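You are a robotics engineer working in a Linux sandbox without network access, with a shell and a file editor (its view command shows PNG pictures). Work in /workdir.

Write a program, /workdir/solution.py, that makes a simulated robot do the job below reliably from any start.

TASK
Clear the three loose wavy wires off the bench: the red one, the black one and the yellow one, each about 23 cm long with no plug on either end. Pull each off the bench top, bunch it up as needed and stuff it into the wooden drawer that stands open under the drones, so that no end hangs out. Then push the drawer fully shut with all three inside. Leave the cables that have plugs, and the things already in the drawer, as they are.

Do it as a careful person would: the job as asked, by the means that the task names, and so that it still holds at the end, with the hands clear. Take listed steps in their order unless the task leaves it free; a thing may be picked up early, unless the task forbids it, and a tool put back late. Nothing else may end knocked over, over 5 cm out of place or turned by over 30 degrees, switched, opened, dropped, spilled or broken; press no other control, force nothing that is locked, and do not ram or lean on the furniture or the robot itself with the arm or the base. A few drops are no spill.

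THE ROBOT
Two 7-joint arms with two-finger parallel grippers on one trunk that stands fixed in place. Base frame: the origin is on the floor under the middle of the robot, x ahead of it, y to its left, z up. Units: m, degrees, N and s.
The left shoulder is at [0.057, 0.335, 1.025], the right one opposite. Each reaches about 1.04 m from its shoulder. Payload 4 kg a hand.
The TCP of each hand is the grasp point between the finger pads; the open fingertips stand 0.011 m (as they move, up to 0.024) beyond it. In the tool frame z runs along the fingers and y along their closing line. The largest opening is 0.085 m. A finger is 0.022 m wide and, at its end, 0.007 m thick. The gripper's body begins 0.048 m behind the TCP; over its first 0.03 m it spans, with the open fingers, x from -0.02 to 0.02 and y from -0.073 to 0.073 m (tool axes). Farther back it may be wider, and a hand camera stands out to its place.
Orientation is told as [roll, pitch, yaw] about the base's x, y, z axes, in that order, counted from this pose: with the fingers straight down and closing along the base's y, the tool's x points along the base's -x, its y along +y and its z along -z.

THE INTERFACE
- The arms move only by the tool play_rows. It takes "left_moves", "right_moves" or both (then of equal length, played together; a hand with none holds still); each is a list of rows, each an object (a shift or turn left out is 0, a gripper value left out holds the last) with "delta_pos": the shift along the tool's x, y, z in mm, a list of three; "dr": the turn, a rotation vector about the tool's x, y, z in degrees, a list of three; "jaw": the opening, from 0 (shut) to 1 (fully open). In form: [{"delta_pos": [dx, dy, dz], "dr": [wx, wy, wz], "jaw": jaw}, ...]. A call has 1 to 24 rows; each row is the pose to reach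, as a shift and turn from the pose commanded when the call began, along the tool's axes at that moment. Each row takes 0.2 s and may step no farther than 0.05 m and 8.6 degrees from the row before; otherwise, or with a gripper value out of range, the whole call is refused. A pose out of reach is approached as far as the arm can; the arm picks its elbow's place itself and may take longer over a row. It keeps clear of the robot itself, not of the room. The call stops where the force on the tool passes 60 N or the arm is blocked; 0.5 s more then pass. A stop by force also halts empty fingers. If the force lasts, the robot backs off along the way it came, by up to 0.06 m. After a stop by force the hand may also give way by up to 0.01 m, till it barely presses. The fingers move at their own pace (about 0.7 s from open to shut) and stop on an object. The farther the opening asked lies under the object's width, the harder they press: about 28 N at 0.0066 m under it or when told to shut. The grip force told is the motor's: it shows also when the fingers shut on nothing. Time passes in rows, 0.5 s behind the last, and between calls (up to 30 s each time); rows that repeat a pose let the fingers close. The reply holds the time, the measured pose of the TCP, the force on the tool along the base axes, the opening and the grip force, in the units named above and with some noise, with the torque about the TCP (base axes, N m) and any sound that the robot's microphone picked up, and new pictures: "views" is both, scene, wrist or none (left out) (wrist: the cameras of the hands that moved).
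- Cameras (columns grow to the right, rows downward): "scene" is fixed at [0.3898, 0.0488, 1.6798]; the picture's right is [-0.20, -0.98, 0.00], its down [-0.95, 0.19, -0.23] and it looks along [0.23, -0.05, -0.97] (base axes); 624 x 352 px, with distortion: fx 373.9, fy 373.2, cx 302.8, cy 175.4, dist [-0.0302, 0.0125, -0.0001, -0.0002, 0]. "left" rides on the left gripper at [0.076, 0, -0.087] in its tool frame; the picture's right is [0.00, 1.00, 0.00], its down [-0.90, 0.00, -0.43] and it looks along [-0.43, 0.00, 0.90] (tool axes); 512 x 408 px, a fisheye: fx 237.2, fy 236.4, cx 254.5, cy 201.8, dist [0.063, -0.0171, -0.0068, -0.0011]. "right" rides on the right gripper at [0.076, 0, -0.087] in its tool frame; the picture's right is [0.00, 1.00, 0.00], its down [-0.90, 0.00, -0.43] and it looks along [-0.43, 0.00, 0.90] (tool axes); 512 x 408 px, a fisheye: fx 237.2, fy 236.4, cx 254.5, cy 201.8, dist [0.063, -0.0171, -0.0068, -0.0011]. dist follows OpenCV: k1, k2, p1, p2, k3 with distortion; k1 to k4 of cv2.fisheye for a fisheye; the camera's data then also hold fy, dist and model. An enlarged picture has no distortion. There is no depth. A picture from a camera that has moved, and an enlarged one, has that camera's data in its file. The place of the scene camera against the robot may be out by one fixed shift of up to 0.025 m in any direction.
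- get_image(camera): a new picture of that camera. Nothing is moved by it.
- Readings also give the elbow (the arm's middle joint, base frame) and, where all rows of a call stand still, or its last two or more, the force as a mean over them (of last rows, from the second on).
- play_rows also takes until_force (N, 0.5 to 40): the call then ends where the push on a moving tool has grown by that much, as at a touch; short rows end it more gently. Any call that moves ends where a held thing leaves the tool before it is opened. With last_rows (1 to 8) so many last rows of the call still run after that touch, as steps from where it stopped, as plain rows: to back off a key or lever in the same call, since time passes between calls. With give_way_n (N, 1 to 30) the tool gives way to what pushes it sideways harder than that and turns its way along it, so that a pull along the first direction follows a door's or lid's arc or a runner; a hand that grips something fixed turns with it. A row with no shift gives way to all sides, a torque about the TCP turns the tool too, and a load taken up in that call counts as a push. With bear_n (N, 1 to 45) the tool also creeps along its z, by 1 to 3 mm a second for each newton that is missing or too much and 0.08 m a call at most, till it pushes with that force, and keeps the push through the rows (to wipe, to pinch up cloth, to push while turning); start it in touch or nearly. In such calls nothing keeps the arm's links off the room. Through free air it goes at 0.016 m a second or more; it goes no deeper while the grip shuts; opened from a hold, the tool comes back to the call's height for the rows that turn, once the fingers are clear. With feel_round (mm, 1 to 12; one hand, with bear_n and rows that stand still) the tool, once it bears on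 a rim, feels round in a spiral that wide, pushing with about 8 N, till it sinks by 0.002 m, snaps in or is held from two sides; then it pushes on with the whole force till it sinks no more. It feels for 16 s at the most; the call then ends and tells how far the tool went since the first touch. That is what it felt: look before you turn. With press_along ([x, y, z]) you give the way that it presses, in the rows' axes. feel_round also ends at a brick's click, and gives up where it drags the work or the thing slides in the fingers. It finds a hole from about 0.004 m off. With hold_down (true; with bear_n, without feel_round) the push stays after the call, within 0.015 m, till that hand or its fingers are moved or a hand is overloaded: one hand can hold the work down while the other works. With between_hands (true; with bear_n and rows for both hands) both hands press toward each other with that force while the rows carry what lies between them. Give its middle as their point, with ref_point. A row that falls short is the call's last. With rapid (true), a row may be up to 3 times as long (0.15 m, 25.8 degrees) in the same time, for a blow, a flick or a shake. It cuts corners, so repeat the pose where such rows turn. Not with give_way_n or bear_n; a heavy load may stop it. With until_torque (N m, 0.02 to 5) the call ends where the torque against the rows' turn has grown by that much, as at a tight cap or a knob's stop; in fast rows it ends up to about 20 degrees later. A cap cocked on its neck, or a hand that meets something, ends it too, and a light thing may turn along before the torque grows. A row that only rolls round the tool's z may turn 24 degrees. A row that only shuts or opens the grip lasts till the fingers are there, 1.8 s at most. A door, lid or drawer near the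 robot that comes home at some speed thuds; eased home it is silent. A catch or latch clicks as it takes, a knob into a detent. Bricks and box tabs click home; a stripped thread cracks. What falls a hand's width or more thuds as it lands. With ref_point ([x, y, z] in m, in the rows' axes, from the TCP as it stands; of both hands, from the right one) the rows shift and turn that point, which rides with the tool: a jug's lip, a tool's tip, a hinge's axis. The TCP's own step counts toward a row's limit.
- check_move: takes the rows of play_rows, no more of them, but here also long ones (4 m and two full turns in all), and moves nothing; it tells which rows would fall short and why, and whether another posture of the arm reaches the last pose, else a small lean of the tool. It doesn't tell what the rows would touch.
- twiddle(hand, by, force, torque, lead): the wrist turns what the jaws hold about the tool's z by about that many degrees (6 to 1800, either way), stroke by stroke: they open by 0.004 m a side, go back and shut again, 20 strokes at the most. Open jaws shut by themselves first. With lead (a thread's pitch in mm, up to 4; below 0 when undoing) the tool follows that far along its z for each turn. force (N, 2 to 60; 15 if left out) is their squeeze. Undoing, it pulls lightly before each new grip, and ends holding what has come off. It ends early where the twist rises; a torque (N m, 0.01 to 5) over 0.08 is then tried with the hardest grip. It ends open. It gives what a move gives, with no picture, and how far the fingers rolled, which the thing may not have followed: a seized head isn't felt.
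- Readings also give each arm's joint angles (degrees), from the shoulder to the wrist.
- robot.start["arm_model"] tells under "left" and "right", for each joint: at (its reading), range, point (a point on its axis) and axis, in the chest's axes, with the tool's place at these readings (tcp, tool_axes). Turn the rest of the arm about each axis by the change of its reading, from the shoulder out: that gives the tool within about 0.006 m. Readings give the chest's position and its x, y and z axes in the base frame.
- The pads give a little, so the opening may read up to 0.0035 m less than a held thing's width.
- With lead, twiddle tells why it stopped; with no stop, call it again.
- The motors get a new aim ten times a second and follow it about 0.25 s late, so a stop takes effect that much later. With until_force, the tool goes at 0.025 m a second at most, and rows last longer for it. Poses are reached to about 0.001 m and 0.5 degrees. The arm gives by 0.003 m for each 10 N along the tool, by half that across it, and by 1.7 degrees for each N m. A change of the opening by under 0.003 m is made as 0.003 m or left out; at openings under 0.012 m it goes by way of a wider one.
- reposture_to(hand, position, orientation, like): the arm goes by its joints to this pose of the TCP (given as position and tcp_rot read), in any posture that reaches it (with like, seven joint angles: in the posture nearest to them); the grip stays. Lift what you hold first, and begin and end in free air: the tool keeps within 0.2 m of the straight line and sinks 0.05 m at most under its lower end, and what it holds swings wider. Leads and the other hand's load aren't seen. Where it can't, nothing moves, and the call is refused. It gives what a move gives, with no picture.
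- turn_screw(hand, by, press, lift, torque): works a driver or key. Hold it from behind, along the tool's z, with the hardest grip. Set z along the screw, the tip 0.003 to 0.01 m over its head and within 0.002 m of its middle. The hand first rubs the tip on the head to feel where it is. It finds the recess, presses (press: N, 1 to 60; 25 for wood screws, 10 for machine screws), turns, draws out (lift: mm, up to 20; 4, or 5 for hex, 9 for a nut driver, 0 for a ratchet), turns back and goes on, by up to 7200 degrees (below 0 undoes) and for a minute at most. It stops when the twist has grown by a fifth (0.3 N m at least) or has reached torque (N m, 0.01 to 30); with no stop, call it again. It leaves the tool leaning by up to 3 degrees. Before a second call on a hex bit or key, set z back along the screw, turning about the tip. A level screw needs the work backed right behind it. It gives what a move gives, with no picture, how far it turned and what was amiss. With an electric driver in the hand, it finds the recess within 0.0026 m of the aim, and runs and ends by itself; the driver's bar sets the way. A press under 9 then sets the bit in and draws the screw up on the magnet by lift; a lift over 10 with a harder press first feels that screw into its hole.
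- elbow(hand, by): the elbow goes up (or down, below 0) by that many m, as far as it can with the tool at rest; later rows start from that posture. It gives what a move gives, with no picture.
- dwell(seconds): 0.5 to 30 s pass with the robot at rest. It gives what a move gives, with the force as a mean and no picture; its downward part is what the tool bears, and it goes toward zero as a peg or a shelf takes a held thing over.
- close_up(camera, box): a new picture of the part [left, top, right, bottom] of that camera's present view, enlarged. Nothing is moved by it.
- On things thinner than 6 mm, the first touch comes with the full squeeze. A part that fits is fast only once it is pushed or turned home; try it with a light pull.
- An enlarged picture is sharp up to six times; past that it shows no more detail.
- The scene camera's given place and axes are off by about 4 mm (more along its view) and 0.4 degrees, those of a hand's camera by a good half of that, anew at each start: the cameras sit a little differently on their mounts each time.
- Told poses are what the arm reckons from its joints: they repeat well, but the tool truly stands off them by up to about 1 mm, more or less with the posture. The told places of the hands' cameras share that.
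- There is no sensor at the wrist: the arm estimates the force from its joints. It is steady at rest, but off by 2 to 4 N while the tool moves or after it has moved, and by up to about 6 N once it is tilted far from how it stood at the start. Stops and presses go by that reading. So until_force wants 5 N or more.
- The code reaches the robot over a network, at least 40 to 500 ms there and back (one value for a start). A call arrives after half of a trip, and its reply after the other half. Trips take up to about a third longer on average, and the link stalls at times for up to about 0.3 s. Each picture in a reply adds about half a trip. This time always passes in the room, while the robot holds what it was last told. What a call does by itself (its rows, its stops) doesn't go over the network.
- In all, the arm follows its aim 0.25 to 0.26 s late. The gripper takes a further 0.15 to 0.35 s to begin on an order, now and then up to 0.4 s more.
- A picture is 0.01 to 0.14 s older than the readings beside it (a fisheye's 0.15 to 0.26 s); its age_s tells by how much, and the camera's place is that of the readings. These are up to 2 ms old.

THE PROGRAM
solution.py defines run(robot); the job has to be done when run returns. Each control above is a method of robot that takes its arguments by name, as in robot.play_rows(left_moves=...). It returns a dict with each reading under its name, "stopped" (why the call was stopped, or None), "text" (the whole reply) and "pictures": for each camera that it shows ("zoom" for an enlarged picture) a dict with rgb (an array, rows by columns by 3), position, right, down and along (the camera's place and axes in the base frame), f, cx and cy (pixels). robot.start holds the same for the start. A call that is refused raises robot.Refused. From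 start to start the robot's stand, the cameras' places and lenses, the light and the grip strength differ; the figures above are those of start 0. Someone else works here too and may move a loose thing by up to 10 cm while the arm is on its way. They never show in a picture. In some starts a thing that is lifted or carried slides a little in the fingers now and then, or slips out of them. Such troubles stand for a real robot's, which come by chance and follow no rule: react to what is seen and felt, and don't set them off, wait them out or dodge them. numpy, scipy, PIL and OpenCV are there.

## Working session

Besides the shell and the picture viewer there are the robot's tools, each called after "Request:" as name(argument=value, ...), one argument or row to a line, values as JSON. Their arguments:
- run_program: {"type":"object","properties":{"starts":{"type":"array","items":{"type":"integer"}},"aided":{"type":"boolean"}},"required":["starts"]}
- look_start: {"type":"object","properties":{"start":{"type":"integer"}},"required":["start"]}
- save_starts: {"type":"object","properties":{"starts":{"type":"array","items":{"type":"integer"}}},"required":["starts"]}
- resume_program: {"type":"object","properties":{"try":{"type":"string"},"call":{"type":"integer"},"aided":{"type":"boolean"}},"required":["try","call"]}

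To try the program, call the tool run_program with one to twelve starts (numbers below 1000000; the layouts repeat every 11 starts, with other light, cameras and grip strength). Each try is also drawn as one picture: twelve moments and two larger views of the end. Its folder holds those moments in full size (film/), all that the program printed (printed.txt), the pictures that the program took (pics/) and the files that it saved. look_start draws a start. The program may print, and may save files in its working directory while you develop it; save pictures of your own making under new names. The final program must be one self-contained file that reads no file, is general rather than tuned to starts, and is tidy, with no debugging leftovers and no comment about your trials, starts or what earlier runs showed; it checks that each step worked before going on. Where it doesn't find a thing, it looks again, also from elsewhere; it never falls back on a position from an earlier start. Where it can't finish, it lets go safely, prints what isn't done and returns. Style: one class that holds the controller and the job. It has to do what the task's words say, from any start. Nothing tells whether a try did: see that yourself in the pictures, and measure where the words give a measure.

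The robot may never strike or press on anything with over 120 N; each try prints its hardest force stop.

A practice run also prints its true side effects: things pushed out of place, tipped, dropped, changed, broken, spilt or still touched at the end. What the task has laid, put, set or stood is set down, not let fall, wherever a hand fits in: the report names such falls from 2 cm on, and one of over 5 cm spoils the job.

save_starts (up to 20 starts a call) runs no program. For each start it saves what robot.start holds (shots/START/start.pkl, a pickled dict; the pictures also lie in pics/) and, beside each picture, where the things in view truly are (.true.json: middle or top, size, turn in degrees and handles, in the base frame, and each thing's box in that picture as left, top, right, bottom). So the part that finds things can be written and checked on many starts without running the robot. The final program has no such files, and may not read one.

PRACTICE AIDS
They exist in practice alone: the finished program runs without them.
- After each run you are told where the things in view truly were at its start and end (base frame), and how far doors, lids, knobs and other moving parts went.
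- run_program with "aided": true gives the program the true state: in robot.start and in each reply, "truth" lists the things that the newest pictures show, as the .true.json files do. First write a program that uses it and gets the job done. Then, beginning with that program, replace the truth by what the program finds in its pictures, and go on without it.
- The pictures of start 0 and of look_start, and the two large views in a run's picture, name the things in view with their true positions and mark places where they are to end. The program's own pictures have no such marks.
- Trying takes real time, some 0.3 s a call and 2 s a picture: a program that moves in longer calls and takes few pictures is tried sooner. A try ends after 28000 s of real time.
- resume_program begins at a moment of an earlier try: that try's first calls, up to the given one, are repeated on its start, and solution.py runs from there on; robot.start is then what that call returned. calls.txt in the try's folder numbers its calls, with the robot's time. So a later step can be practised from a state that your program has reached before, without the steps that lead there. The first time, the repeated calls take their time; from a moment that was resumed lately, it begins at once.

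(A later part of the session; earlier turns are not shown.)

```bash
cd /workdir && wc -l main.py && sed -n 1,330p main.py
```

```text
865 main.py
"""Stow the three loose wires in the open drawer, then push the drawer shut.

The left hand does the work and the looking. Once the drawer is found, all
places are told in its frame: x along its front, y the way it opens, z up.
"""
import itertools
from types import SimpleNamespace

import cv2
import numpy as np
from scipy import ndimage
from scipy.spatial.transform import Rotation

COLOURS = ("red", "black", "yellow")
WIRE_LENGTH = 0.25        # m, measured along the waves
WIRE_SAG = 2.8            # a held wire droops by this times the square of its free length
USUAL_BENCH = 0.75        # m; only aims the first look, the height is then measured

UP = np.array([0.0, 0.0, 1.0])
FINGERS_DOWN = np.diag([-1.0, 1.0, -1.0])
FULL_OPENING = 0.085
PINCH_OPENING = 0.028     # straddles one wire and spares its neighbours
RELEASE_OPENING = 0.02
EMPTY_WIDTH = 0.0005      # shut fingers read less than this with nothing between them
PAD_CORNER = np.array([-0.011, 0.0, 0.0235])    # lowest point of a leaning, shut hand
CAMERA_PLACE = np.array([0.076, 0.0, -0.087])   # tool axes
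CAMERA_LEAN = 25.0        # degrees of tilt at which the hand camera looks straight down
WRIST_LENGTH = 0.31       # from the wrist's centre to the TCP
SHOULDER = np.array([0.057, 0.335, 1.025])      # the left one, base frame
TUCKED = np.array([0.38, 0.34, 1.08])           # the left hand drawn in, base frame
REACH = 0.72              # from shoulder to wrist, with the elbow still a little bent
MAP_CELL = 0.005
OFF_PICTURE = -1000.0
NOTHING = np.zeros((0, 3))
PUSHED_HOME = 0.05        # from the TCP to the bench's edge at a shut drawer: fingertip and front panel


# ---------------------------------------------------------------- geometry

def direction(heading):
    """Level unit vector at a heading in degrees."""
    return np.array([np.cos(np.radians(heading)), np.sin(np.radians(heading)), 0.0])


def heading_of(vector):
    return np.degrees(np.arctan2(vector[1], vector[0]))


def wrapped(degrees):
    return (degrees + 180.0) % 360.0 - 180.0


def hand_axes(heading, tilt):
    """Tool axes with the fingers tilted from the vertical toward a heading, camera on top."""
    ahead, angle = direction(heading), np.radians(tilt)
    z = np.sin(angle) * ahead - np.cos(angle) * UP
    x = np.cos(angle) * ahead + np.sin(angle) * UP
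    return np.column_stack([x, np.cross(z, x), z])


def blend(start, goal, fraction):
    """The pose, as (place, axes), a fraction of the way from one pose to another."""
    turn = Rotation.from_matrix(goal[1] @ start[1].T).as_rotvec()
    return start[0] + fraction * (goal[0] - start[0]), Rotation.from_rotvec(fraction * turn).as_matrix() @ start[1]


def distances(points, others):
    """From each point to the nearest of the others."""
    return np.linalg.norm(points[:, None] - others, axis=-1).min(axis=1, initial=np.inf)


def arc_lengths(points):
    return np.r_[0.0, np.cumsum(np.linalg.norm(np.diff(points, axis=0), axis=1))]


def lattice(xs, ys, z):
    """Points on a level plane, as rows (y) by columns (x) by 3."""
    x, y = np.meshgrid(xs, ys)
    return np.stack([x, y, np.full_like(x, z)], axis=-1)


def gripper_boxes(opening):
    """Boxes round the pads, links and palm, as (low corner, high corner) in tool axes."""
    half = opening / 2
    tip = 0.024 - 0.013 * (opening / FULL_OPENING) ** 3
    knuckle = 0.064 + 0.009 * opening / FULL_OPENING
    one_side = [((-0.011, half, tip - 0.02), (0.011, half + 0.008, tip)),
                ((-0.011, half, tip - 0.045), (0.011, half + 0.02, tip - 0.02)),
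                ((-0.02, 0.6 * half, -0.05), (0.02, half + 0.03, tip - 0.045)),
                ((-0.02, 0.3 * half, -0.1), (0.02, knuckle, -0.048))]
    other_side = [((a[0], -b[1], a[2]), (b[0], -a[1], b[2])) for a, b in one_side]
    return one_side + other_side + [((-0.028, -0.03, -0.1), (0.028, 0.03, -0.07))]


def box_points(low, high):
    steps = [np.linspace(a, b, 2 + int((b - a) / 0.024)) for a, b in zip(low, high)]
    return np.array(list(itertools.product(*steps)))


def hand_points(opening):
    """Points that outline the gripper, the cameras and the wrist, in tool axes."""
    cameras = [((0.03, -0.022, -0.13), (0.1, 0.022, -0.08)), ((0.03, -0.046, -0.18), (0.08, 0.046, -0.13))]
    points = [point for box in gripper_boxes(opening) + cameras for point in box_points(*box)]
    for z in np.arange(-0.08, -0.36, -0.025):
        radius = 0.038 if z > -0.14 else 0.047 if z > -0.25 else 0.065
        points += [radius * direction(angle) + z * UP for angle in range(0, 360, 30)]
    return np.array(points)


# ---------------------------------------------------------------- pictures

def project(picture, points):
    """Pixels of base-frame points; what is behind the camera lands outside the picture."""
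    offset = points - np.asarray(picture["position"])
    x, y, z = (offset @ np.asarray(picture[axis]) for axis in ("right", "down", "along"))
    k = picture["dist"]
    angle = np.arctan2(np.hypot(x, y), z)
    if picture["model"] == "fisheye":
        t = angle ** 2
        scale = angle * (1 + t * (k[0] + t * (k[1] + t * (k[2] + t * k[3])))) / (np.hypot(x, y) + 1e-9)
        a, b = x * scale, y * scale
    else:
        x, y = x / np.maximum(z, 1e-3), y / np.maximum(z, 1e-3)
        t = x * x + y * y
        scale = 1 + t * (k[0] + t * (k[1] + t * k[4]))
        a = x * scale + 2 * k[2] * x * y + k[3] * (t + 2 * x * x)
        b = y * scale + 2 * k[3] * x * y + k[2] * (t + 2 * y * y)
    pixels = np.stack([picture["f"] * a + picture["cx"], picture["fy"] * b + picture["cy"]], axis=-1)
    return np.where(angle[..., None] < 1.4, pixels, OFF_PICTURE).astype(np.float32)


def disc(diameter):
    size = int(diameter) | 1
    return cv2.getStructuringElement(cv2.MORPH_ELLIPSE, (size, size))


def morph(image, operation, kernel):
    if image.dtype == bool:
        return cv2.morphologyEx(image.astype(np.uint8), operation, kernel) > 0
    return cv2.morphologyEx(image, operation, kernel)


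def tints(rgb):
    """Redness, yellowness and darkness of a white-balanced picture, as log ratios."""
    red, green, blue = np.moveaxis(np.log(rgb + np.float32(0.04)), -1, 0)
    return red - green, green - blue, -red


def wood_mask(rgb):
    redness, yellowness, _ = tints(rgb)
    return (yellowness > 0.11) & (yellowness < 0.8) & (redness > -0.03) & (redness < 0.36)


def bench_mask(rgb):
    redness, yellowness, darkness = tints(rgb)
    return (np.abs(redness) < 0.1) & (np.abs(yellowness) < 0.11) & (darkness < 0.4)


def read_cells(image, cells, outside=0.0):
    """Interpolated values of an image at (column, row) places."""
    values = ndimage.map_coordinates(np.asarray(image, np.float32), cells.reshape(-1, 2).T[::-1],
                                     order=1, cval=outside)
    return values.reshape(cells.shape[:-1])


def read_view(view, image, points, outside=0.0):
    """What an image on a top view's grid shows along the lines of sight to these points."""
    scale = (view.eye[2] - view.z) / np.maximum(view.eye[2] - points[..., 2:], 1e-3)
    on_plane = view.eye[:2] + (points[..., :2] - view.eye[:2]) * scale
    return read_cells(image, (on_plane - view.corner) / view.cell, outside)


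def all_cells(view):
    return np.stack(np.indices(view.seen.shape)[::-1], axis=-1)


def sight_points(view, cells, z):
    """The points at height z on the lines of sight through cells of a top view."""
    scale = np.asarray((view.eye[2] - z) / (view.eye[2] - view.z))[..., None]
    level = view.eye[:2] + (view.corner + cells * view.cell - view.eye[:2]) * scale
    return np.concatenate([level, np.broadcast_to(z, level.shape[:-1])[..., None]], axis=-1)


def edge_heading(image, region):
    """The heading, up to quarter turns, along which most edges in a region run."""
    dx, dy = (ndimage.gaussian_filter(image, 1.5, order=order)[region] for order in ((0, 1), (1, 0)))
    votes = np.histogram(np.degrees(np.arctan2(dy, dx)) % 90, bins=900, range=(0, 90), weights=np.hypot(dx, dy))[0]
    return 0.05 + 0.1 * ndimage.gaussian_filter1d(votes, 20, mode="wrap").argmax()


def locate_edge(views, images, axis, sense, near, across):
    """Place and height of a level edge where the images darken toward sense along an axis.

    Each view gives a plane through its eye and the edge; the planes meet in the edge.
    """
    equations = []
    for view, image in zip(views, images):
        places = near + np.sign(near) * 0.045 + np.arange(-0.1, 0.1, 0.001)
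        points = np.full((len(places), 60, 3), view.z)
        points[..., axis] = places[:, None]
        points[..., 1 - axis] = np.linspace(*across, 60)
        values = np.ma.masked_where(read_view(view, view.seen, points) < 0.99, read_view(view, image, points))
        profile = np.ma.median(values, axis=1).filled(np.nan)
        profile[values.count(axis=1) < 8] = np.nan
        fall = np.nan_to_num(-sense * ndimage.gaussian_filter1d(profile, 2.5, order=1))
        if fall.max() > 0.004:
            slope = (places[fall.argmax()] - view.eye[axis]) / (view.eye[2] - view.z)
            equations.append((1.0, slope, view.eye[axis] + slope * view.eye[2]))
    if len(equations) < 3:
        return None
    equations = np.array(equations)
    if np.ptp(equations[:, 1]) < 0.15:
        return None
    edge = np.linalg.lstsq(equations[:, :2], equations[:, 2], rcond=None)[0]
    return edge if np.abs(equations[:, :2] @ edge - equations[:, 2]).max() < 0.004 else None


def wire_evidence(view):
    """Per colour, how much each cell looks like that wire (above 0) or not (below 0).

    Cells where the wire could not be seen are about neutral, so that a trace may cross them.
    """
    ridge = disc(0.015 / view.cell)
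    smooth = cv2.GaussianBlur(view.rgb, (0, 0), 0.001 / view.cell)
    redness, yellowness, darkness = tints(smooth)
    red, yellow, dark = (morph(np.ascontiguousarray(tint), cv2.MORPH_TOPHAT, ridge)
                         for tint in (redness, yellowness, darkness))
    scores = {"red": red - 0.5 * yellow,
              "black": 0.6 * dark - red - 0.5 * yellow,
              "yellow": yellow - 0.5 * red - 0.3 * dark}
    covered = ~view.seen | (darkness - dark > 1.0)
    gap, span = (np.ones((1, int(length / view.cell) | 1), np.uint8) for length in (0.025, 0.16))
    for colour, score in scores.items():
        thick = morph(score, cv2.MORPH_DILATE, disc(0.005 / view.cell))
        seams = np.maximum(morph(morph(thick, cv2.MORPH_CLOSE, gap), cv2.MORPH_OPEN, span),
                           morph(morph(thick, cv2.MORPH_CLOSE, gap.T), cv2.MORPH_OPEN, span.T)) * ~view.bare
        covered |= seams > 0.15
        scores[colour] = np.maximum(score - 1.5 * np.maximum(seams, 0), 0) * view.seen
    covered |= np.maximum.reduce(list(scores.values())) > 0.15
    covered = morph(covered, cv2.MORPH_DILATE, disc(0.003 / view.cell))
    return {colour: np.maximum(score / (score + 0.09) - 0.5, np.where(covered, -0.12, -0.5)).astype(np.float32)
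            for colour, score in scores.items()}


def follow_ridge(evidence, start, angle, step):
    """The smooth path from a cell that gathers the most evidence (a beam search)."""
    turns = np.array([-0.3, -0.16, -0.06, 0.0, 0.06, 0.16, 0.3])
    cells, angles, totals = start[None], np.array([angle]), np.zeros(1)
    history, best_total, best_count = [], 0.0, 0
    for count in range(1, 76):
        parents = np.repeat(np.arange(len(cells)), len(turns))
        turn = np.tile(turns, len(cells))
        angles = angles[parents] + turn
        cells = cells[parents] + step * np.column_stack([np.cos(angles), np.sin(angles)])
        totals = totals[parents] + read_cells(evidence, cells, -0.5) - 2.5 * turn ** 2
        order = np.argsort(-totals)
        states = np.round(np.column_stack([cells / (0.4 * step), angles / 0.12])[order]) @ [1, 1e4, 1e8]
        keep = order[np.sort(np.unique(states, return_index=True)[1])[:150]]
        cells, angles, totals = cells[keep], angles[keep], totals[keep]
        history.append((cells, parents[keep]))
        if totals[0] > best_total:
            best_total, best_count = totals[0], count
        elif totals[0] < best_total - 3.0:
            break
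    path, index = [], 0
    for cells, parents in reversed(history[:best_count]):
        path.append(cells[index])
        index = parents[index]
    return path[::-1]


def trace_curves(view, colour, allowed):
    """The long thin curves of a colour in a top view, each as an array of cells."""
    evidence = np.where(allowed, view.evidence[colour], np.minimum(view.evidence[colour], -0.2))
    step = 0.004 / view.cell
    angles = np.linspace(0, np.pi, 24, endpoint=False)
    spokes = np.linspace(-2, 2, 9)[:, None, None] * step * np.column_stack([np.cos(angles), np.sin(angles)])
    seeds = morph(evidence, cv2.MORPH_DILATE, disc(4 * step))
    seeds = np.argwhere((evidence == seeds) & (evidence > 0.1))[:, ::-1].astype(float)
    straightness = read_cells(evidence, seeds[:, None, None] + spokes, -0.5).mean(axis=1)
    curves = []
    for index in np.argsort(-straightness.max(axis=1))[:80]:
        seed, angle = seeds[index], angles[straightness[index].argmax()]
        if straightness[index].max() < 0.05 or read_cells(evidence, seed) < 0:
            continue
        curve = np.array(follow_ridge(evidence, seed, angle + np.pi, step)[::-1] + [seed]
                         + follow_ridge(evidence, seed, angle, step))
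        if (read_cells(evidence, curve) > 0).sum() >= 12:
            curves.append(curve)
        cv2.polylines(evidence, [np.round(curve).astype(np.int32)], False, -0.5, int(2.5 * step))
    return curves


def curve_heights(curve, view, others, colour, heights):
    """Heights along a traced curve at which the other views show it too (a smooth best path)."""
    points = sight_points(view, curve[:, None], heights[None, :])
    support = np.mean([read_view(other, other.evidence[colour], points, -0.12) for other in others], axis=0)
    climb = np.abs(heights[:, None] - heights[None, :]) / 0.004
    price = 0.03 * climb + 0.05 * climb ** 2
    totals, choices = support[0], []
    for row in support[1:]:
        options = totals[None, :] - price
        choices.append(options.argmax(axis=1))
        totals = options.max(axis=1) + row
    path = [totals.argmax()]
    for choice in reversed(choices):
        path.append(choice[path[-1]])
    path = path[::-1]
    return ndimage.gaussian_filter1d(heights[path], 1.5, mode="nearest"), support[np.arange(len(path)), path]


def end_kinds(view, curve):
    """What each end of a curve is: "bare", in a "plug", "hidden", or "unclear" against a dark ground."""
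    darkness = -np.log(view.rgb.min(axis=2) + np.float32(0.04))
    solid = morph(darkness, cv2.MORPH_OPEN, disc(0.008 / view.cell))
    bench = morph(ndimage.binary_fill_holes(view.bare), cv2.MORPH_ERODE, disc(0.011 / view.cell))
    kinds = []
    for end in curve[[0, -1]]:
        patch = end + (np.argwhere(disc(29)) - 14) * 0.001 / view.cell
        if read_cells(view.seen, patch).min() < 0.5:
            kinds.append("hidden")
        elif read_cells(solid * bench, patch).max() > 0.65:
            kinds.append("plug")
        else:
            kinds.append("bare" if read_cells(solid, patch).max() < 0.5 else "unclear")
    return kinds


class WireStower:
    """The controller and the job. A step that cannot be done raises RuntimeError."""
```

```bash
cd /workdir && sed -n 330,900p main.py
```

```text
    """The controller and the job. A step that cannot be done raises RuntimeError."""

    def __init__(self, robot):
        self.robot = robot
        self.state = robot.start
        self.origin, self.axes = np.zeros(3), np.eye(3)     # the work frame, in the base frame
        self.drawer = None
        self.map_xs, self.map_ys = np.arange(-0.9, 0.9, MAP_CELL), np.arange(-0.5, 0.6, MAP_CELL)
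        self.bench_votes = np.zeros((len(self.map_ys), len(self.map_xs)))
        self.obstacles = self.heights = None
        self.curves = []        # every wire and cable in the last look
        self.in_sight = {}      # by colour: the loose wires in the last look, till something is touched
        self.expected = {}      # by colour: where to look for a wire first
        self.stowed = {}        # by colour: the points of the wires seen to lie in the drawer
        self.pinching = False
        self.drawer_shut = False

    # ------------------------------------------------------------ moving

    def to_base(self, points):
        return points @ self.axes.T + self.origin

    def from_base(self, points):
        return (np.asarray(points) - self.origin) @ self.axes

    def pose(self, hand="left"):
        """The TCP's place and the tool's axes (as columns), in the work frame."""
        turn = Rotation.from_euler("xyz", self.state[f"{hand}_tcp_rot"], degrees=True).as_matrix()
        return self.from_base(self.state[f"{hand}_position"]), self.axes.T @ turn @ FINGERS_DOWN

    def opening(self):
        return self.state["left_gripper_width"]

    def holding(self):
        return self.pinching and self.opening() > EMPTY_WIDTH

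    def move(self, *waypoints, hand="left", opening=None, step=0.03, rest=0, **options):
        """Go through (place, axes) waypoints and rest some rows there; tell whether the hand arrived."""
        poses = [self.pose(hand)]
        for goal in waypoints:
            start = poses[-1]
            turn = Rotation.from_matrix(goal[1] @ start[1].T).magnitude()
            count = 1 + int(max(np.linalg.norm(goal[0] - start[0]) / step, np.degrees(turn) / 7))
            poses += [blend(start, goal, (i + 1) / count) for i in range(count)]
        poses = poses[1:] + poses[-1:] * rest
        while poses:
            batch, poses = poses[:24], poses[24:]
            here, now = self.pose(hand)
            rows = [{"delta_pos": (1000 * (place - here) @ now).tolist(),
                     "dr": Rotation.from_matrix(now.T @ axes).as_rotvec(degrees=True).tolist()}
                    for place, axes in batch]
            if opening is not None:
                rows[0]["jaw"] = opening / FULL_OPENING
            extras = {name: value for name, value in options.items() if name != "views" or not poses}
            self.state = self.robot.play_rows(**{f"{hand}_moves": rows}, **extras)
            if self.state["stopped"] or np.linalg.norm(self.pose(hand)[0] - batch[-1][0]) > 0.015:
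                return False
        return True

    def shift(self, offset, **options):
        place, axes = self.pose()
        return self.move((place + offset, axes), **options)

    def set_fingers(self, opening):
        self.state = self.robot.play_rows(left_moves=[{"jaw": opening / FULL_OPENING}] * 2)
        self.pinching = opening == 0

    def feel_down(self, depth):
        """Sink slowly by at most this much; tell whether the hand met something."""
        return not self.shift(-depth * UP, step=0.002, until_force=6)

    def push_to(self, line, step, force):
        """Push the way the drawer shuts, up to a line of y; tell whether this force was enough."""
        distance = self.pose()[0][1] - line
        strokes = int(np.ceil(distance / (23 * step)))
        for _ in range(strokes):
            resistance = np.dot(self.state["left_contact_force"], self.axes[:, 1])
            if not self.shift(distance / strokes * direction(-90), step=step,
                              until_force=float(np.clip(force - resistance, 6, 40))):
                return False
        return True

    def travel(self, place, axes, load=NOTHING, **options):
        """Go to a pose, up and over whatever the map shows between; the load is in tool axes."""
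        start = self.pose()
        outline = np.vstack([hand_points(max(self.opening(), options.get("opening", 0.0))), load])
        level = 0.015 + max(self.touching_height(*blend(start, (place, axes), fraction), outline)
                            for fraction in np.linspace(0, 1, 30))
        corners = [(point + (level - point[2]) * UP, turn) for point, turn in (start, (place, axes))
                   if point[2] < level]
        return self.move(*corners, (place, axes), **options)

    def withdraw(self):
        """Open the fingers a little and rise clear of the drawer and the bench."""
        if self.opening() < RELEASE_OPENING / 2:
            self.set_fingers(RELEASE_OPENING)
        self.shift(max(self.drawer.bench + 0.09 - self.pose()[0][2], 0.02) * UP, step=0.02)

    def look(self, target):
        """Study a place from three points of view."""
        heading = heading_of(target - self.from_base(SHOULDER))
        ahead, aside = direction(heading), direction(heading + 90)
        height = self.drawer.bench + 0.25 - target[2]
        for tilt in range(30, 60, 5):
            axes = hand_axes(heading, tilt)
            place = target + height * (UP - np.tan(np.radians(tilt - CAMERA_LEAN)) * ahead) - axes @ CAMERA_PLACE
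            overreach = self.stretch(place, axes) - (REACH - 0.02)
            if overreach < 0:
                break
        place -= max(overreach, 0.0) * ahead
        views = []
        for offset in (-0.07 * ahead - 0.045 * aside, 0.0, -0.07 * ahead + 0.045 * aside):
            spot = place + offset
            spot[2] = max(spot[2], self.touching_height(spot, axes, hand_points(FULL_OPENING)) + 0.02)
            if not self.travel(spot, axes, opening=FULL_OPENING, rest=2, views="wrist"):
                raise RuntimeError("the hand was stopped on its way to look")
            views.append(self.top_view(self.state["pictures"]["left"], target, (0.3, 0.24), 0.001))
        self.study(views)

    # ------------------------------------------------------------ seeing

    def top_view(self, picture, centre, half_size, cell):
        """A picture, white-balanced and redrawn on the level plane through centre."""
        rgb = np.asarray(picture["rgb"], np.float32)
        seen = np.ones(rgb.shape[:2], np.uint8)
        if picture["model"] == "fisheye":
            rows, columns = np.indices(seen.shape)
            seen[np.hypot(columns - picture["cx"], rows - picture["cy"]) > 1.16 * picture["f"]] = 0
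            place, axes = self.pose()
            for box in gripper_boxes(self.opening()):
                pixels = project(picture, self.to_base(box_points(*box) @ axes.T + place))
                cv2.fillConvexPoly(seen, cv2.convexHull(pixels[pixels[:, 0] > OFF_PICTURE].astype(np.int32)), 0)
            seen = cv2.erode(seen, disc(9))
        paleness = rgb.min(axis=2)
        white = np.median(rgb[paleness >= np.percentile(paleness, 92)], axis=0)
        xs, ys = (np.arange(centre[i] - half_size[i], centre[i] + half_size[i], cell) for i in (0, 1))
        pixels = project(picture, self.to_base(lattice(xs, ys, centre[2])))
        flat = cv2.remap(rgb / white, pixels, None, cv2.INTER_LINEAR, borderMode=cv2.BORDER_REPLICATE)
        return SimpleNamespace(rgb=flat, seen=cv2.remap(seen, pixels, None, cv2.INTER_NEAREST) > 0,
                               bare=morph(bench_mask(flat), cv2.MORPH_CLOSE, disc(0.019 / cell)),
                               eye=self.from_base(picture["position"]), z=centre[2],
                               corner=np.array([xs[0], ys[0]]), cell=cell)

    def spot_drawer(self, picture):
        """Set the work frame on the drawer in a scene picture; give its half size, or None."""
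        self.origin, self.axes = np.zeros(3), np.eye(3)
        view = self.top_view(picture, np.array([0.65, 0.0, USUAL_BENCH]), (0.6, 0.8), 0.003)
        smooth = cv2.GaussianBlur(view.rgb, (0, 0), 1.0)
        wood = wood_mask(smooth) & (smooth[..., 1] > 0.45) & view.seen
        wood = morph(morph(wood, cv2.MORPH_CLOSE, disc(3)), cv2.MORPH_OPEN, disc(9))
        labels, count = ndimage.label(wood)
        if not count:
            return None
        blob = labels == 1 + np.bincount(labels.ravel())[1:].argmax()
        places = lattice(*(view.corner[i] + view.cell * np.arange(blob.shape[1 - i]) for i in (0, 1)), 0.0)[blob]
        turn = edge_heading(smooth[..., 1], morph(blob, cv2.MORPH_DILATE, disc(0.14 / view.cell))
                            & morph(view.seen, cv2.MORPH_ERODE, disc(9)))
        outward = min(direction(turn), direction(turn + 90), key=lambda way: np.ptp(places @ way))
        outward *= -np.sign(outward @ places.mean(axis=0))
        axes = np.column_stack([np.cross(outward, UP), outward, UP])
        low, high = (places @ axes).min(axis=0), (places @ axes).max(axis=0)
        if (high - low)[1] < 0.12:
            return None
        self.origin, self.axes = axes @ (low + high) / 2, axes
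        return (high - low)[:2] / 2

    def measure_drawer(self, views, half):
        """The drawer's walls, rim, front and floor and the bench's edge and height, or None."""
        lengthwise, crosswise = (-0.7 * half[0], 0.7 * half[0]), (-0.7 * half[1], 0.5 * half[1])
        light = [view.rgb[..., 1] for view in views]
        woodiness = [morph(2 * (view.rgb[..., 1] - view.rgb[..., 2]), cv2.MORPH_CLOSE,
                           np.ones((1, int(0.08 / view.cell)), np.uint8)) for view in views]
        shade = [1 - view.rgb[..., 2] for view in views]
        back = locate_edge(views, shade, 1, -1, -half[1], lengthwise)
        front = locate_edge(views, woodiness, 1, 1, half[1], lengthwise)
        sides = [locate_edge(views, light, 0, sense, sense * half[0], crosswise) for sense in (-1, 1)]
        if any(edge is None for edge in (back, front, *sides)):
            return None
        rim = np.mean([side[1] for side in sides])
        grains = [cv2.GaussianBlur(image, (0, 0), 1) - cv2.GaussianBlur(image, (0, 0), 8) for image in light]
        xs, ys = np.linspace(*lengthwise, 90), np.linspace(*crosswise, 90)

        def mismatch(z):
            shown = np.array([read_view(view, grain, lattice(xs, ys, z)) for view, grain in zip(views, grains)])
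            return np.minimum(shown.std(axis=0), 0.05).mean()

        floor = min(np.arange(rim - 0.2, rim - 0.02, 0.002), key=mismatch)
        return SimpleNamespace(left=sides[0][0], right=sides[1][0], back=back[0], front=front[0],
                               bench=back[1], front_top=front[1], rim=rim, floor=floor)

    def note_bench(self, view):
        """Add to the tally of where the bare bench top has been seen."""
        points = lattice(self.map_xs, self.map_ys, self.drawer.bench)
        seen = read_view(view, view.seen, points) > 0.99
        self.bench_votes += 0.3 * seen * (read_view(view, view.bare, points) - 0.5 - self.bench_votes)

    def map_obstacles(self, views):
        """Heights of what lies in the drawer or reaches over it, from outlines in several views."""
        drawer = self.drawer
        openings, things, overhangs = [], [], []
        for view in views:
            at_rim = sight_points(view, all_cells(view), drawer.rim)
            opening = self.in_drawer(at_rim, 0.015) & view.seen
            other = morph(~wood_mask(view.rgb), cv2.MORPH_CLOSE, disc(0.01 / view.cell))
            other = morph(other & opening, cv2.MORPH_OPEN, disc(0.008 / view.cell))
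            openings.append(opening)
            things.append(other)
            overhangs.append(ndimage.binary_propagation(other & (at_rim[..., 1] < drawer.back + 0.03), mask=other))

        def occupied(masks, z):
            points = lattice(self.map_xs, self.map_ys, z)
            witnesses = sum(read_view(view, mask, points) > 0.5 for view, mask in zip(views, openings))
            hits = sum(read_view(view, mask, points) > 0.5 for view, mask in zip(views, masks))
            return (witnesses >= 2) & (hits == witnesses)

        over = np.max([occupied(overhangs, z) * (z + 0.02) for z in drawer.bench + np.arange(0.02, 0.2, 0.01)], axis=0)
        for row in range(len(over) - 2, -1, -1):    # what holds an overhang up fans out toward the bench
            over[row] = np.maximum(over[row], ndimage.maximum_filter1d(over[row + 1], 3 if row % 3 == 0 else 1))
        over = ndimage.maximum_filter(over, size=5) * (self.map_ys > drawer.back)[:, None]
        return np.maximum(over, occupied(things, drawer.floor + 0.015) * (drawer.floor + 0.035))

    def in_drawer(self, points, margin):
        """Which points lie over the open part of the drawer, this far from its outer edges."""
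        drawer, x, y = self.drawer, points[..., 0], points[..., 1]
        return ((x > drawer.left + margin) & (x < drawer.right - margin)
                & (y > drawer.back + margin) & (y < drawer.front - 0.02 - margin))

    def height_map(self):
        """The height of what the hand must keep above, cell by cell."""
        drawer = self.drawer
        points = lattice(self.map_xs, self.map_ys, 0.0)
        bare = morph(self.bench_votes > 0, cv2.MORPH_OPEN, disc(3)) & ~self.in_drawer(points, -0.02)
        heights = np.where(points[..., 1] > drawer.back, drawer.rim, drawer.bench + 0.2)
        heights[np.abs(points[..., 1] - drawer.front + 0.01) < 0.015] = drawer.front_top
        heights[ndimage.binary_fill_holes(bare)] = drawer.bench + 0.05
        heights[bare] = drawer.bench
        heights[self.in_drawer(points, 0.012)] = drawer.floor
        return ndimage.maximum_filter(np.maximum(heights, self.obstacles), size=3)

    def study(self, views):
        """Update the map, and the sightings of the wires, from views of the same place."""
        for view in views:
            view.evidence = wire_evidence(view)
            self.note_bench(view)
        self.heights = self.height_map()
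        self.curves = [curve for view in views for colour in COLOURS for curve in self.curves_in(view, views, colour)]
        self.in_sight = {}
        for curve in sorted(self.curves, key=lambda curve: (curve.sure, curve.merit)):
            if curve.loose:
                self.in_sight[curve.colour] = curve
                self.expected[curve.colour] = curve.points.mean(axis=0)

    def curves_in(self, view, views, colour):
        """The curves of a colour in one view, placed in space and judged: is each a loose wire?"""
        drawer = self.drawer
        rows = view.corner[1] + view.cell * np.arange(len(view.bare))
        levels = np.arange(drawer.floor - 0.01, drawer.bench + 0.08, 0.002)
        curves = []
        for cells in trace_curves(view, colour, view.bare | (rows > drawer.back)[:, None]):
            z, support = curve_heights(cells, view, [other for other in views if other is not view], colour, levels)
            points = sight_points(view, cells, z)
< truncated lines 262-272 >
...um() >= 6
            ends = end_kinds(view, curve.cells)
            curve.loose = (seen_length > 0.4 * WIRE_LENGTH and curve.spacing.sum() < 1.3 * WIRE_LENGTH
                           and (curve.sunk or "bare" in ends and "plug" not in ends))
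            curve.sure = curve.loose and curve.length > 0.8 * WIRE_LENGTH and (curve.sunk or "hidden" not in ends)
            curve.merit = (curve.spacing[curve.visible].sum() + 0.01 * ends.count("bare")
                           - 2 * max(curve.length - 1.1 * WIRE_LENGTH, 0))
        return curves

    def is_stowed(self, wire):
        """Is a wire within the walls, and either flat on the floor or too low for any end to stick out?"""
        drawer, (x, y, z) = self.drawer, wire.whole.T
        unseen = max(WIRE_LENGTH - wire.length, 0.0)
        return (x.min() > drawer.left and x.max() < drawer.right and y.max() < drawer.front - 0.015
                and z.max() < max(drawer.rim - 0.012 - unseen, drawer.floor + 0.03))

    def offset_at_hover(self, wire, grip):
        """How far aside of its sighting the wire shows from just above; None if it is gone."""
        view = self.top_view(self.state["pictures"]["left"], grip.point, (0.14, 0.14), 0.001)
        evidence = wire_evidence(view)[wire.colour]
        distance = np.linalg.norm(wire.points - grip.point, axis=1)
        shifts = np.linspace(-0.012, 0.012, 25)[:, None] * grip.axes[:, 1]
        points = wire.points[distance < 0.06] + shifts[:, None]
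        seen = read_view(view, view.seen, points) > 0.5
        scores = (read_view(view, evidence, points) * seen).sum(axis=1) / np.maximum(seen.sum(axis=1), 5)
        return shifts[scores.argmax()] if scores.max() > -0.05 else None

    # ------------------------------------------------------------ planning

    def stretch(self, place, axes):
        """The distance from the shoulder to the wrist at a pose."""
        return np.linalg.norm(place - WRIST_LENGTH * axes[:, 2] - self.from_base(SHOULDER), axis=-1)

    def map_value(self, chart, points):
        """The cells of a chart on the map's grid under these points."""
        cells = np.round((points[..., :2] - [self.map_xs[0], self.map_ys[0]]) / MAP_CELL).astype(int)
        return chart[cells[..., 1].clip(0, len(self.map_ys) - 1), cells[..., 0].clip(0, len(self.map_xs) - 1)]

    def touching_height(self, place, axes, outline):
        """How low the TCP may go here; the farther a part is from the fingertips, the more room it gets."""
        offsets = outline @ axes.T
        room = np.clip(0.2 * (np.linalg.norm(outline, axis=1) - 0.04), 0.0, 0.01)
        return (self.map_value(self.heights, place + offsets) + room - offsets[:, 2]).max()

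    def plan_grip(self, wire):
        """A pinch near the wire's middle that is in reach and clear of everything else, or None."""
        strangers = [curve.points[curve.visible] for curve in self.curves if curve.colour != wire.colour
                     or np.median(distances(curve.points, wire.points)) > 0.012]
        elbow_room = distances(wire.points, np.vstack(strangers + [NOTHING]))
        along = arc_lengths(wire.points)
        options = []
        for i in range(4, len(along) - 4):
            if not wire.visible[i]:
                continue
            point = wire.points[i]
            ground = self.map_value(self.heights, point)
            aim = np.array([*point[:2], ground if abs(point[2] - ground) < 0.012 else point[2] - 0.008])
            tangent = wire.points[i + 3] - wire.points[i - 3]
            radial = heading_of(point - self.from_base(SHOULDER))
            sense = np.sign(tangent @ direction(radial))
            base_cost = abs(along[i] - along[-1] / 2) / 0.02 + 30 * max(1 - elbow_room[i] / 0.028, 0)
            for skew, tilt in itertools.product(range(-45, 46, 5), (30, 35, 40, 45, 50, 55, 60, 64, 68)):
                heading = heading_of(sense * tangent) + skew
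                if abs(wrapped(heading - radial)) < 80:
                    options.append((base_cost + (skew / 15) ** 2 + tilt / 20, i, sense, heading, tilt, aim))
        outline = hand_points(PINCH_OPENING)
        for _, i, sense, heading, tilt, aim in sorted(options, key=lambda option: option[0]):
            axes = hand_axes(heading, tilt)
            place = aim - axes @ PAD_CORNER
            if self.stretch(place, axes) < REACH and self.touching_height(place, axes, outline) < place[2] + 0.003:
                unseen = max(WIRE_LENGTH - wire.length, 0.0) / 2
                span = np.sort(sense * np.linspace(-along[i] - unseen, along[-1] - along[i] + unseen, 14))
                slope = sense * (wire.points[-1, 2] - wire.points[0, 2]) / along[-1]
                hang = span[:, None] * (np.sqrt(1 - slope ** 2) * direction(heading) + slope * UP)
                hang[:, 2] -= WIRE_SAG * span ** 2
                return SimpleNamespace(point=wire.points[i], place=place, axes=axes, tilt=tilt, span=span,
                                       load=hang @ axes + PAD_CORNER,
                                       depth=0.015 if aim[2] == self.map_value(self.heights, aim) else 0.002,
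                                       opening=np.clip(2 * (elbow_room[i] - 0.012), 0.016, PINCH_OPENING))
        return None

    def plan_lay(self, grip):
        """A pose that lays the held wire on free floor of the drawer, or None."""
        room = ndimage.distance_transform_edt(self.heights < self.drawer.floor + 0.005) * MAP_CELL
        floor = lattice(self.map_xs, self.map_ys, self.drawer.floor)
        to_wires = np.ones_like(room)
        to_wires[room > 0] = distances(floor[room > 0], np.vstack([*self.stowed.values(), NOTHING]))
        spots = floor[::2, ::2][room[::2, ::2] > 0.025]
        radial = heading_of(-self.from_base(SHOULDER))
        options = []
        for heading in radial + np.arange(-80, 81, 5):
            footprints = spots[:, None] + grip.span[:, None] * direction(heading)
            margins = self.map_value(room, footprints).min(axis=1)
            costs = (-300 * np.minimum(margins, 0.025) + 5 * np.linalg.norm(spots - grip.point, axis=1)
                     + 6 * np.maximum(1 - self.map_value(to_wires, footprints) / 0.03, 0).mean(axis=1)
                     + (wrapped(heading - heading_of(grip.axes[:, 2])) / 30) ** 2)
            options += [(cost + abs(tilt - grip.tilt) / 30, spot, heading, tilt) for tilt in (30, 40, 50)
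                        for cost, spot in zip(costs[margins > 0.005], spots[margins > 0.005])]
        outline = hand_points(RELEASE_OPENING)
        for _, spot, heading, tilt in sorted(options, key=lambda option: option[0]):
            axes = hand_axes(heading, tilt)
            place = spot - axes @ PAD_CORNER
            if self.stretch(place, axes) < REACH and self.touching_height(place, axes, outline) < place[2] + 0.002:
                return place, axes
        return None

    def places_to_search(self, colour):
        """Where to look for a wire, nearest to where it should be first."""
        drawer = self.drawer
        bench = lattice(self.map_xs, self.map_ys, drawer.bench)
        room = ndimage.distance_transform_edt(self.heights == drawer.bench)
        room *= np.linalg.norm((bench - self.from_base(SHOULDER))[..., :2], axis=-1) < REACH + WRIST_LENGTH
        places = []
        for _ in range(3):
            places.append(bench.reshape(-1, 3)[room.argmax()])
            room *= np.linalg.norm(bench - places[-1], axis=-1) > 0.14
        middle = np.array([(drawer.left + drawer.right) / 2, (drawer.back + drawer.front) / 2, drawer.floor])
        wall = np.array([np.clip(places[0][0], drawer.left, drawer.right), middle[1], drawer.rim])
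        first = self.expected.get(colour, places[0])
        return [first] + sorted(places + [wall, middle], key=lambda place: np.linalg.norm(place - first))

    # ------------------------------------------------------------ the job

    def get_ready(self):
        """Draw the right hand in, and turn the left one so that its camera rides in front."""
        self.move((TUCKED * [1, -1, 1], self.pose("right")[1]), hand="right")
        place, axes = self.pose()
        place[2] = max(place[2], USUAL_BENCH + 0.25)
        self.move((place, axes), (place, Rotation.from_euler("z", 100, degrees=True).as_matrix() @ axes))

    def survey(self):
        """Find the drawer, then measure it and map its surround from above."""
        picture = self.robot.start["pictures"]["scene"]
        for spread in (1.0, 1.2, 0.8):
            half = self.spot_drawer(picture)
            if half is not None:
                views = []
                for x, y in ((-0.1, 0.16), (-0.1, 0.02), (0.1, 0.02), (0.1, 0.16)):
                    place = np.array([x * spread, y * spread, USUAL_BENCH + 0.25])
                    if self.move((place, hand_axes(-90, CAMERA_LEAN)), rest=2, views="wrist"):
                        views.append(self.top_view(self.state["pictures"]["left"], USUAL_BENCH * UP,
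                                                   (0.7, 0.4), 0.0015))
                self.drawer = self.measure_drawer(views, half)
                if self.drawer is not None:
                    self.obstacles = self.map_obstacles(views)
                    self.study(views)
                    self.in_sight = {}
                    return
            self.move((self.from_base(TUCKED), self.pose()[1]))
            picture = self.robot.get_image(camera="scene")["pictures"]["scene"]
        raise RuntimeError("the open drawer was not found")

    def find(self, colour):
        """A fresh sighting of a wire, or None."""
        if colour in self.in_sight and self.in_sight[colour].sure:
            return self.in_sight[colour]
        for target in self.places_to_search(colour):
            self.look(target)
            if colour in self.in_sight and not self.in_sight[colour].sure:
                self.look(self.expected[colour])
            wire = self.in_sight.get(colour)
            if wire is not None and (wire.sure or wire.sunk):
                return wire
        return None

    def pick(self, wire, grip):
        """Pinch a wire and lift it; tell whether it is held."""
        if not self.travel(grip.place + 0.05 * UP, grip.axes, opening=grip.opening, rest=2, views="wrist"):
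            return False
        offset = self.offset_at_hover(wire, grip)
        if offset is None or not self.move((grip.place + offset + 0.022 * UP, grip.axes), step=0.015):
            return False
        self.feel_down(grip.depth + 0.022)
        self.set_fingers(0.0)
        return self.holding() and self.shift(0.05 * UP, step=0.012) and self.holding()

    def lay(self, grip, place, axes):
        """Carry the held wire over, lower it till the fingers feel the floor and let go."""
        if (self.travel(place + 0.08 * UP, axes, load=grip.load, step=0.02) and self.holding()
                and self.move((place + 0.025 * UP, axes), step=0.012)):
            self.feel_down(0.045)
            self.shift(0.002 * UP)
            self.set_fingers(RELEASE_OPENING)

    def let_go(self):
        """Set down what the hand may still hold, right where it is, and rise."""
        if self.holding():
            self.feel_down(self.pose()[0][2] - self.drawer.floor)
        self.withdraw()

    def stow(self, colour):
        """Get one wire into the drawer, trying again after a miss, a slip or a wire that was moved."""
        for tries_left in range(8, -1, -1):
            wire = self.find(colour)
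            if wire is None:    # lost, or stowed and covered by a wire laid after it
                print(f"The {colour} wire is nowhere to be seen.")
                return
            self.stowed.pop(colour, None)
            if self.is_stowed(wire):
                self.stowed[colour] = wire.points
                return
            grip = self.plan_grip(wire) if tries_left else None
            goal = self.plan_lay(grip) if grip else None
            self.in_sight = {}
            if goal is not None:
                if self.pick(wire, grip):
                    self.lay(grip, *goal)
                    self.expected[colour] = self.spot_under_hand()
                self.let_go()
                self.state = self.robot.elbow(hand="left", by=0.1)
        print(f"The {colour} wire could not be brought into the drawer.")

    def spot_under_hand(self):
        place = self.pose()[0]
        return np.array([*place[:2], self.map_value(self.heights, place)])

    def shut_drawer(self):
        """Push the drawer home with shut fingers, beside its knob, and check that it stays shut."""
        drawer = self.drawer
        quarters = np.interp([0.25, 0.75], [0, 1], [drawer.left, drawer.right])
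        x = min(quarters, key=lambda x: self.obstacles[:, np.abs(self.map_xs - x) < 0.08].max())
        axes, outward = hand_axes(-90, 50), direction(90)
        start = np.array([x, drawer.front + 0.055, drawer.front_top - 0.028])
        if not self.travel(start + 0.07 * UP, axes, opening=0.0) or self.feel_down(0.07):
            raise RuntimeError("the way to the drawer's front is blocked")
        near_home = drawer.back + PUSHED_HOME + 0.016
        for force in (35, 50):
            self.push_to(near_home, 0.005, force)
            if self.pose()[0][1] < near_home + 0.015:
                self.push_to(near_home - 0.04, 0.0008, force)
            if self.pose()[0][1] < near_home - 0.004:
                break
        else:
            raise RuntimeError("the drawer sticks")
        home = self.pose()[0][1]
        self.shift(0.015 * outward, step=0.01)
        stayed = not self.push_to(home - 0.01, 0.002, 8) and self.pose()[0][1] < home + 0.003
        self.shift(0.1 * outward, step=0.02)
        self.shift(0.1 * outward + 0.15 * UP, rest=1, views="wrist")
        view = self.top_view(self.state["pictures"]["left"], drawer.rim * UP, (0.3, 0.2), 0.002)
        opening = self.in_drawer(sight_points(view, all_cells(view), drawer.rim), 0.04) & view.seen
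        self.drawer_shut = stayed and (wood_mask(view.rgb) & (view.rgb[..., 1] > 0.45))[opening].mean() < 0.2

    def run(self):
        try:
            self.get_ready()
            self.survey()
            for colour in COLOURS:
                self.stow(colour)
            for colour in list(self.stowed):    # a later wire may have disturbed an earlier one
                self.stow(colour)
            if len(self.stowed) == len(COLOURS):
                self.shut_drawer()
        except (RuntimeError, self.robot.Refused) as trouble:
            print(f"Stopped: {trouble}.")
            if self.drawer is not None:
                self.let_go()
        undone = [f"the {colour} wire is not in the drawer" for colour in COLOURS if colour not in self.stowed]
        if not self.drawer_shut:
            undone.append("the drawer is not shut")
        print("Not done: " + "; ".join(undone) + "." if undone else "All three wires are in the shut drawer.")


def run(robot):
    WireStower(robot).run()
```

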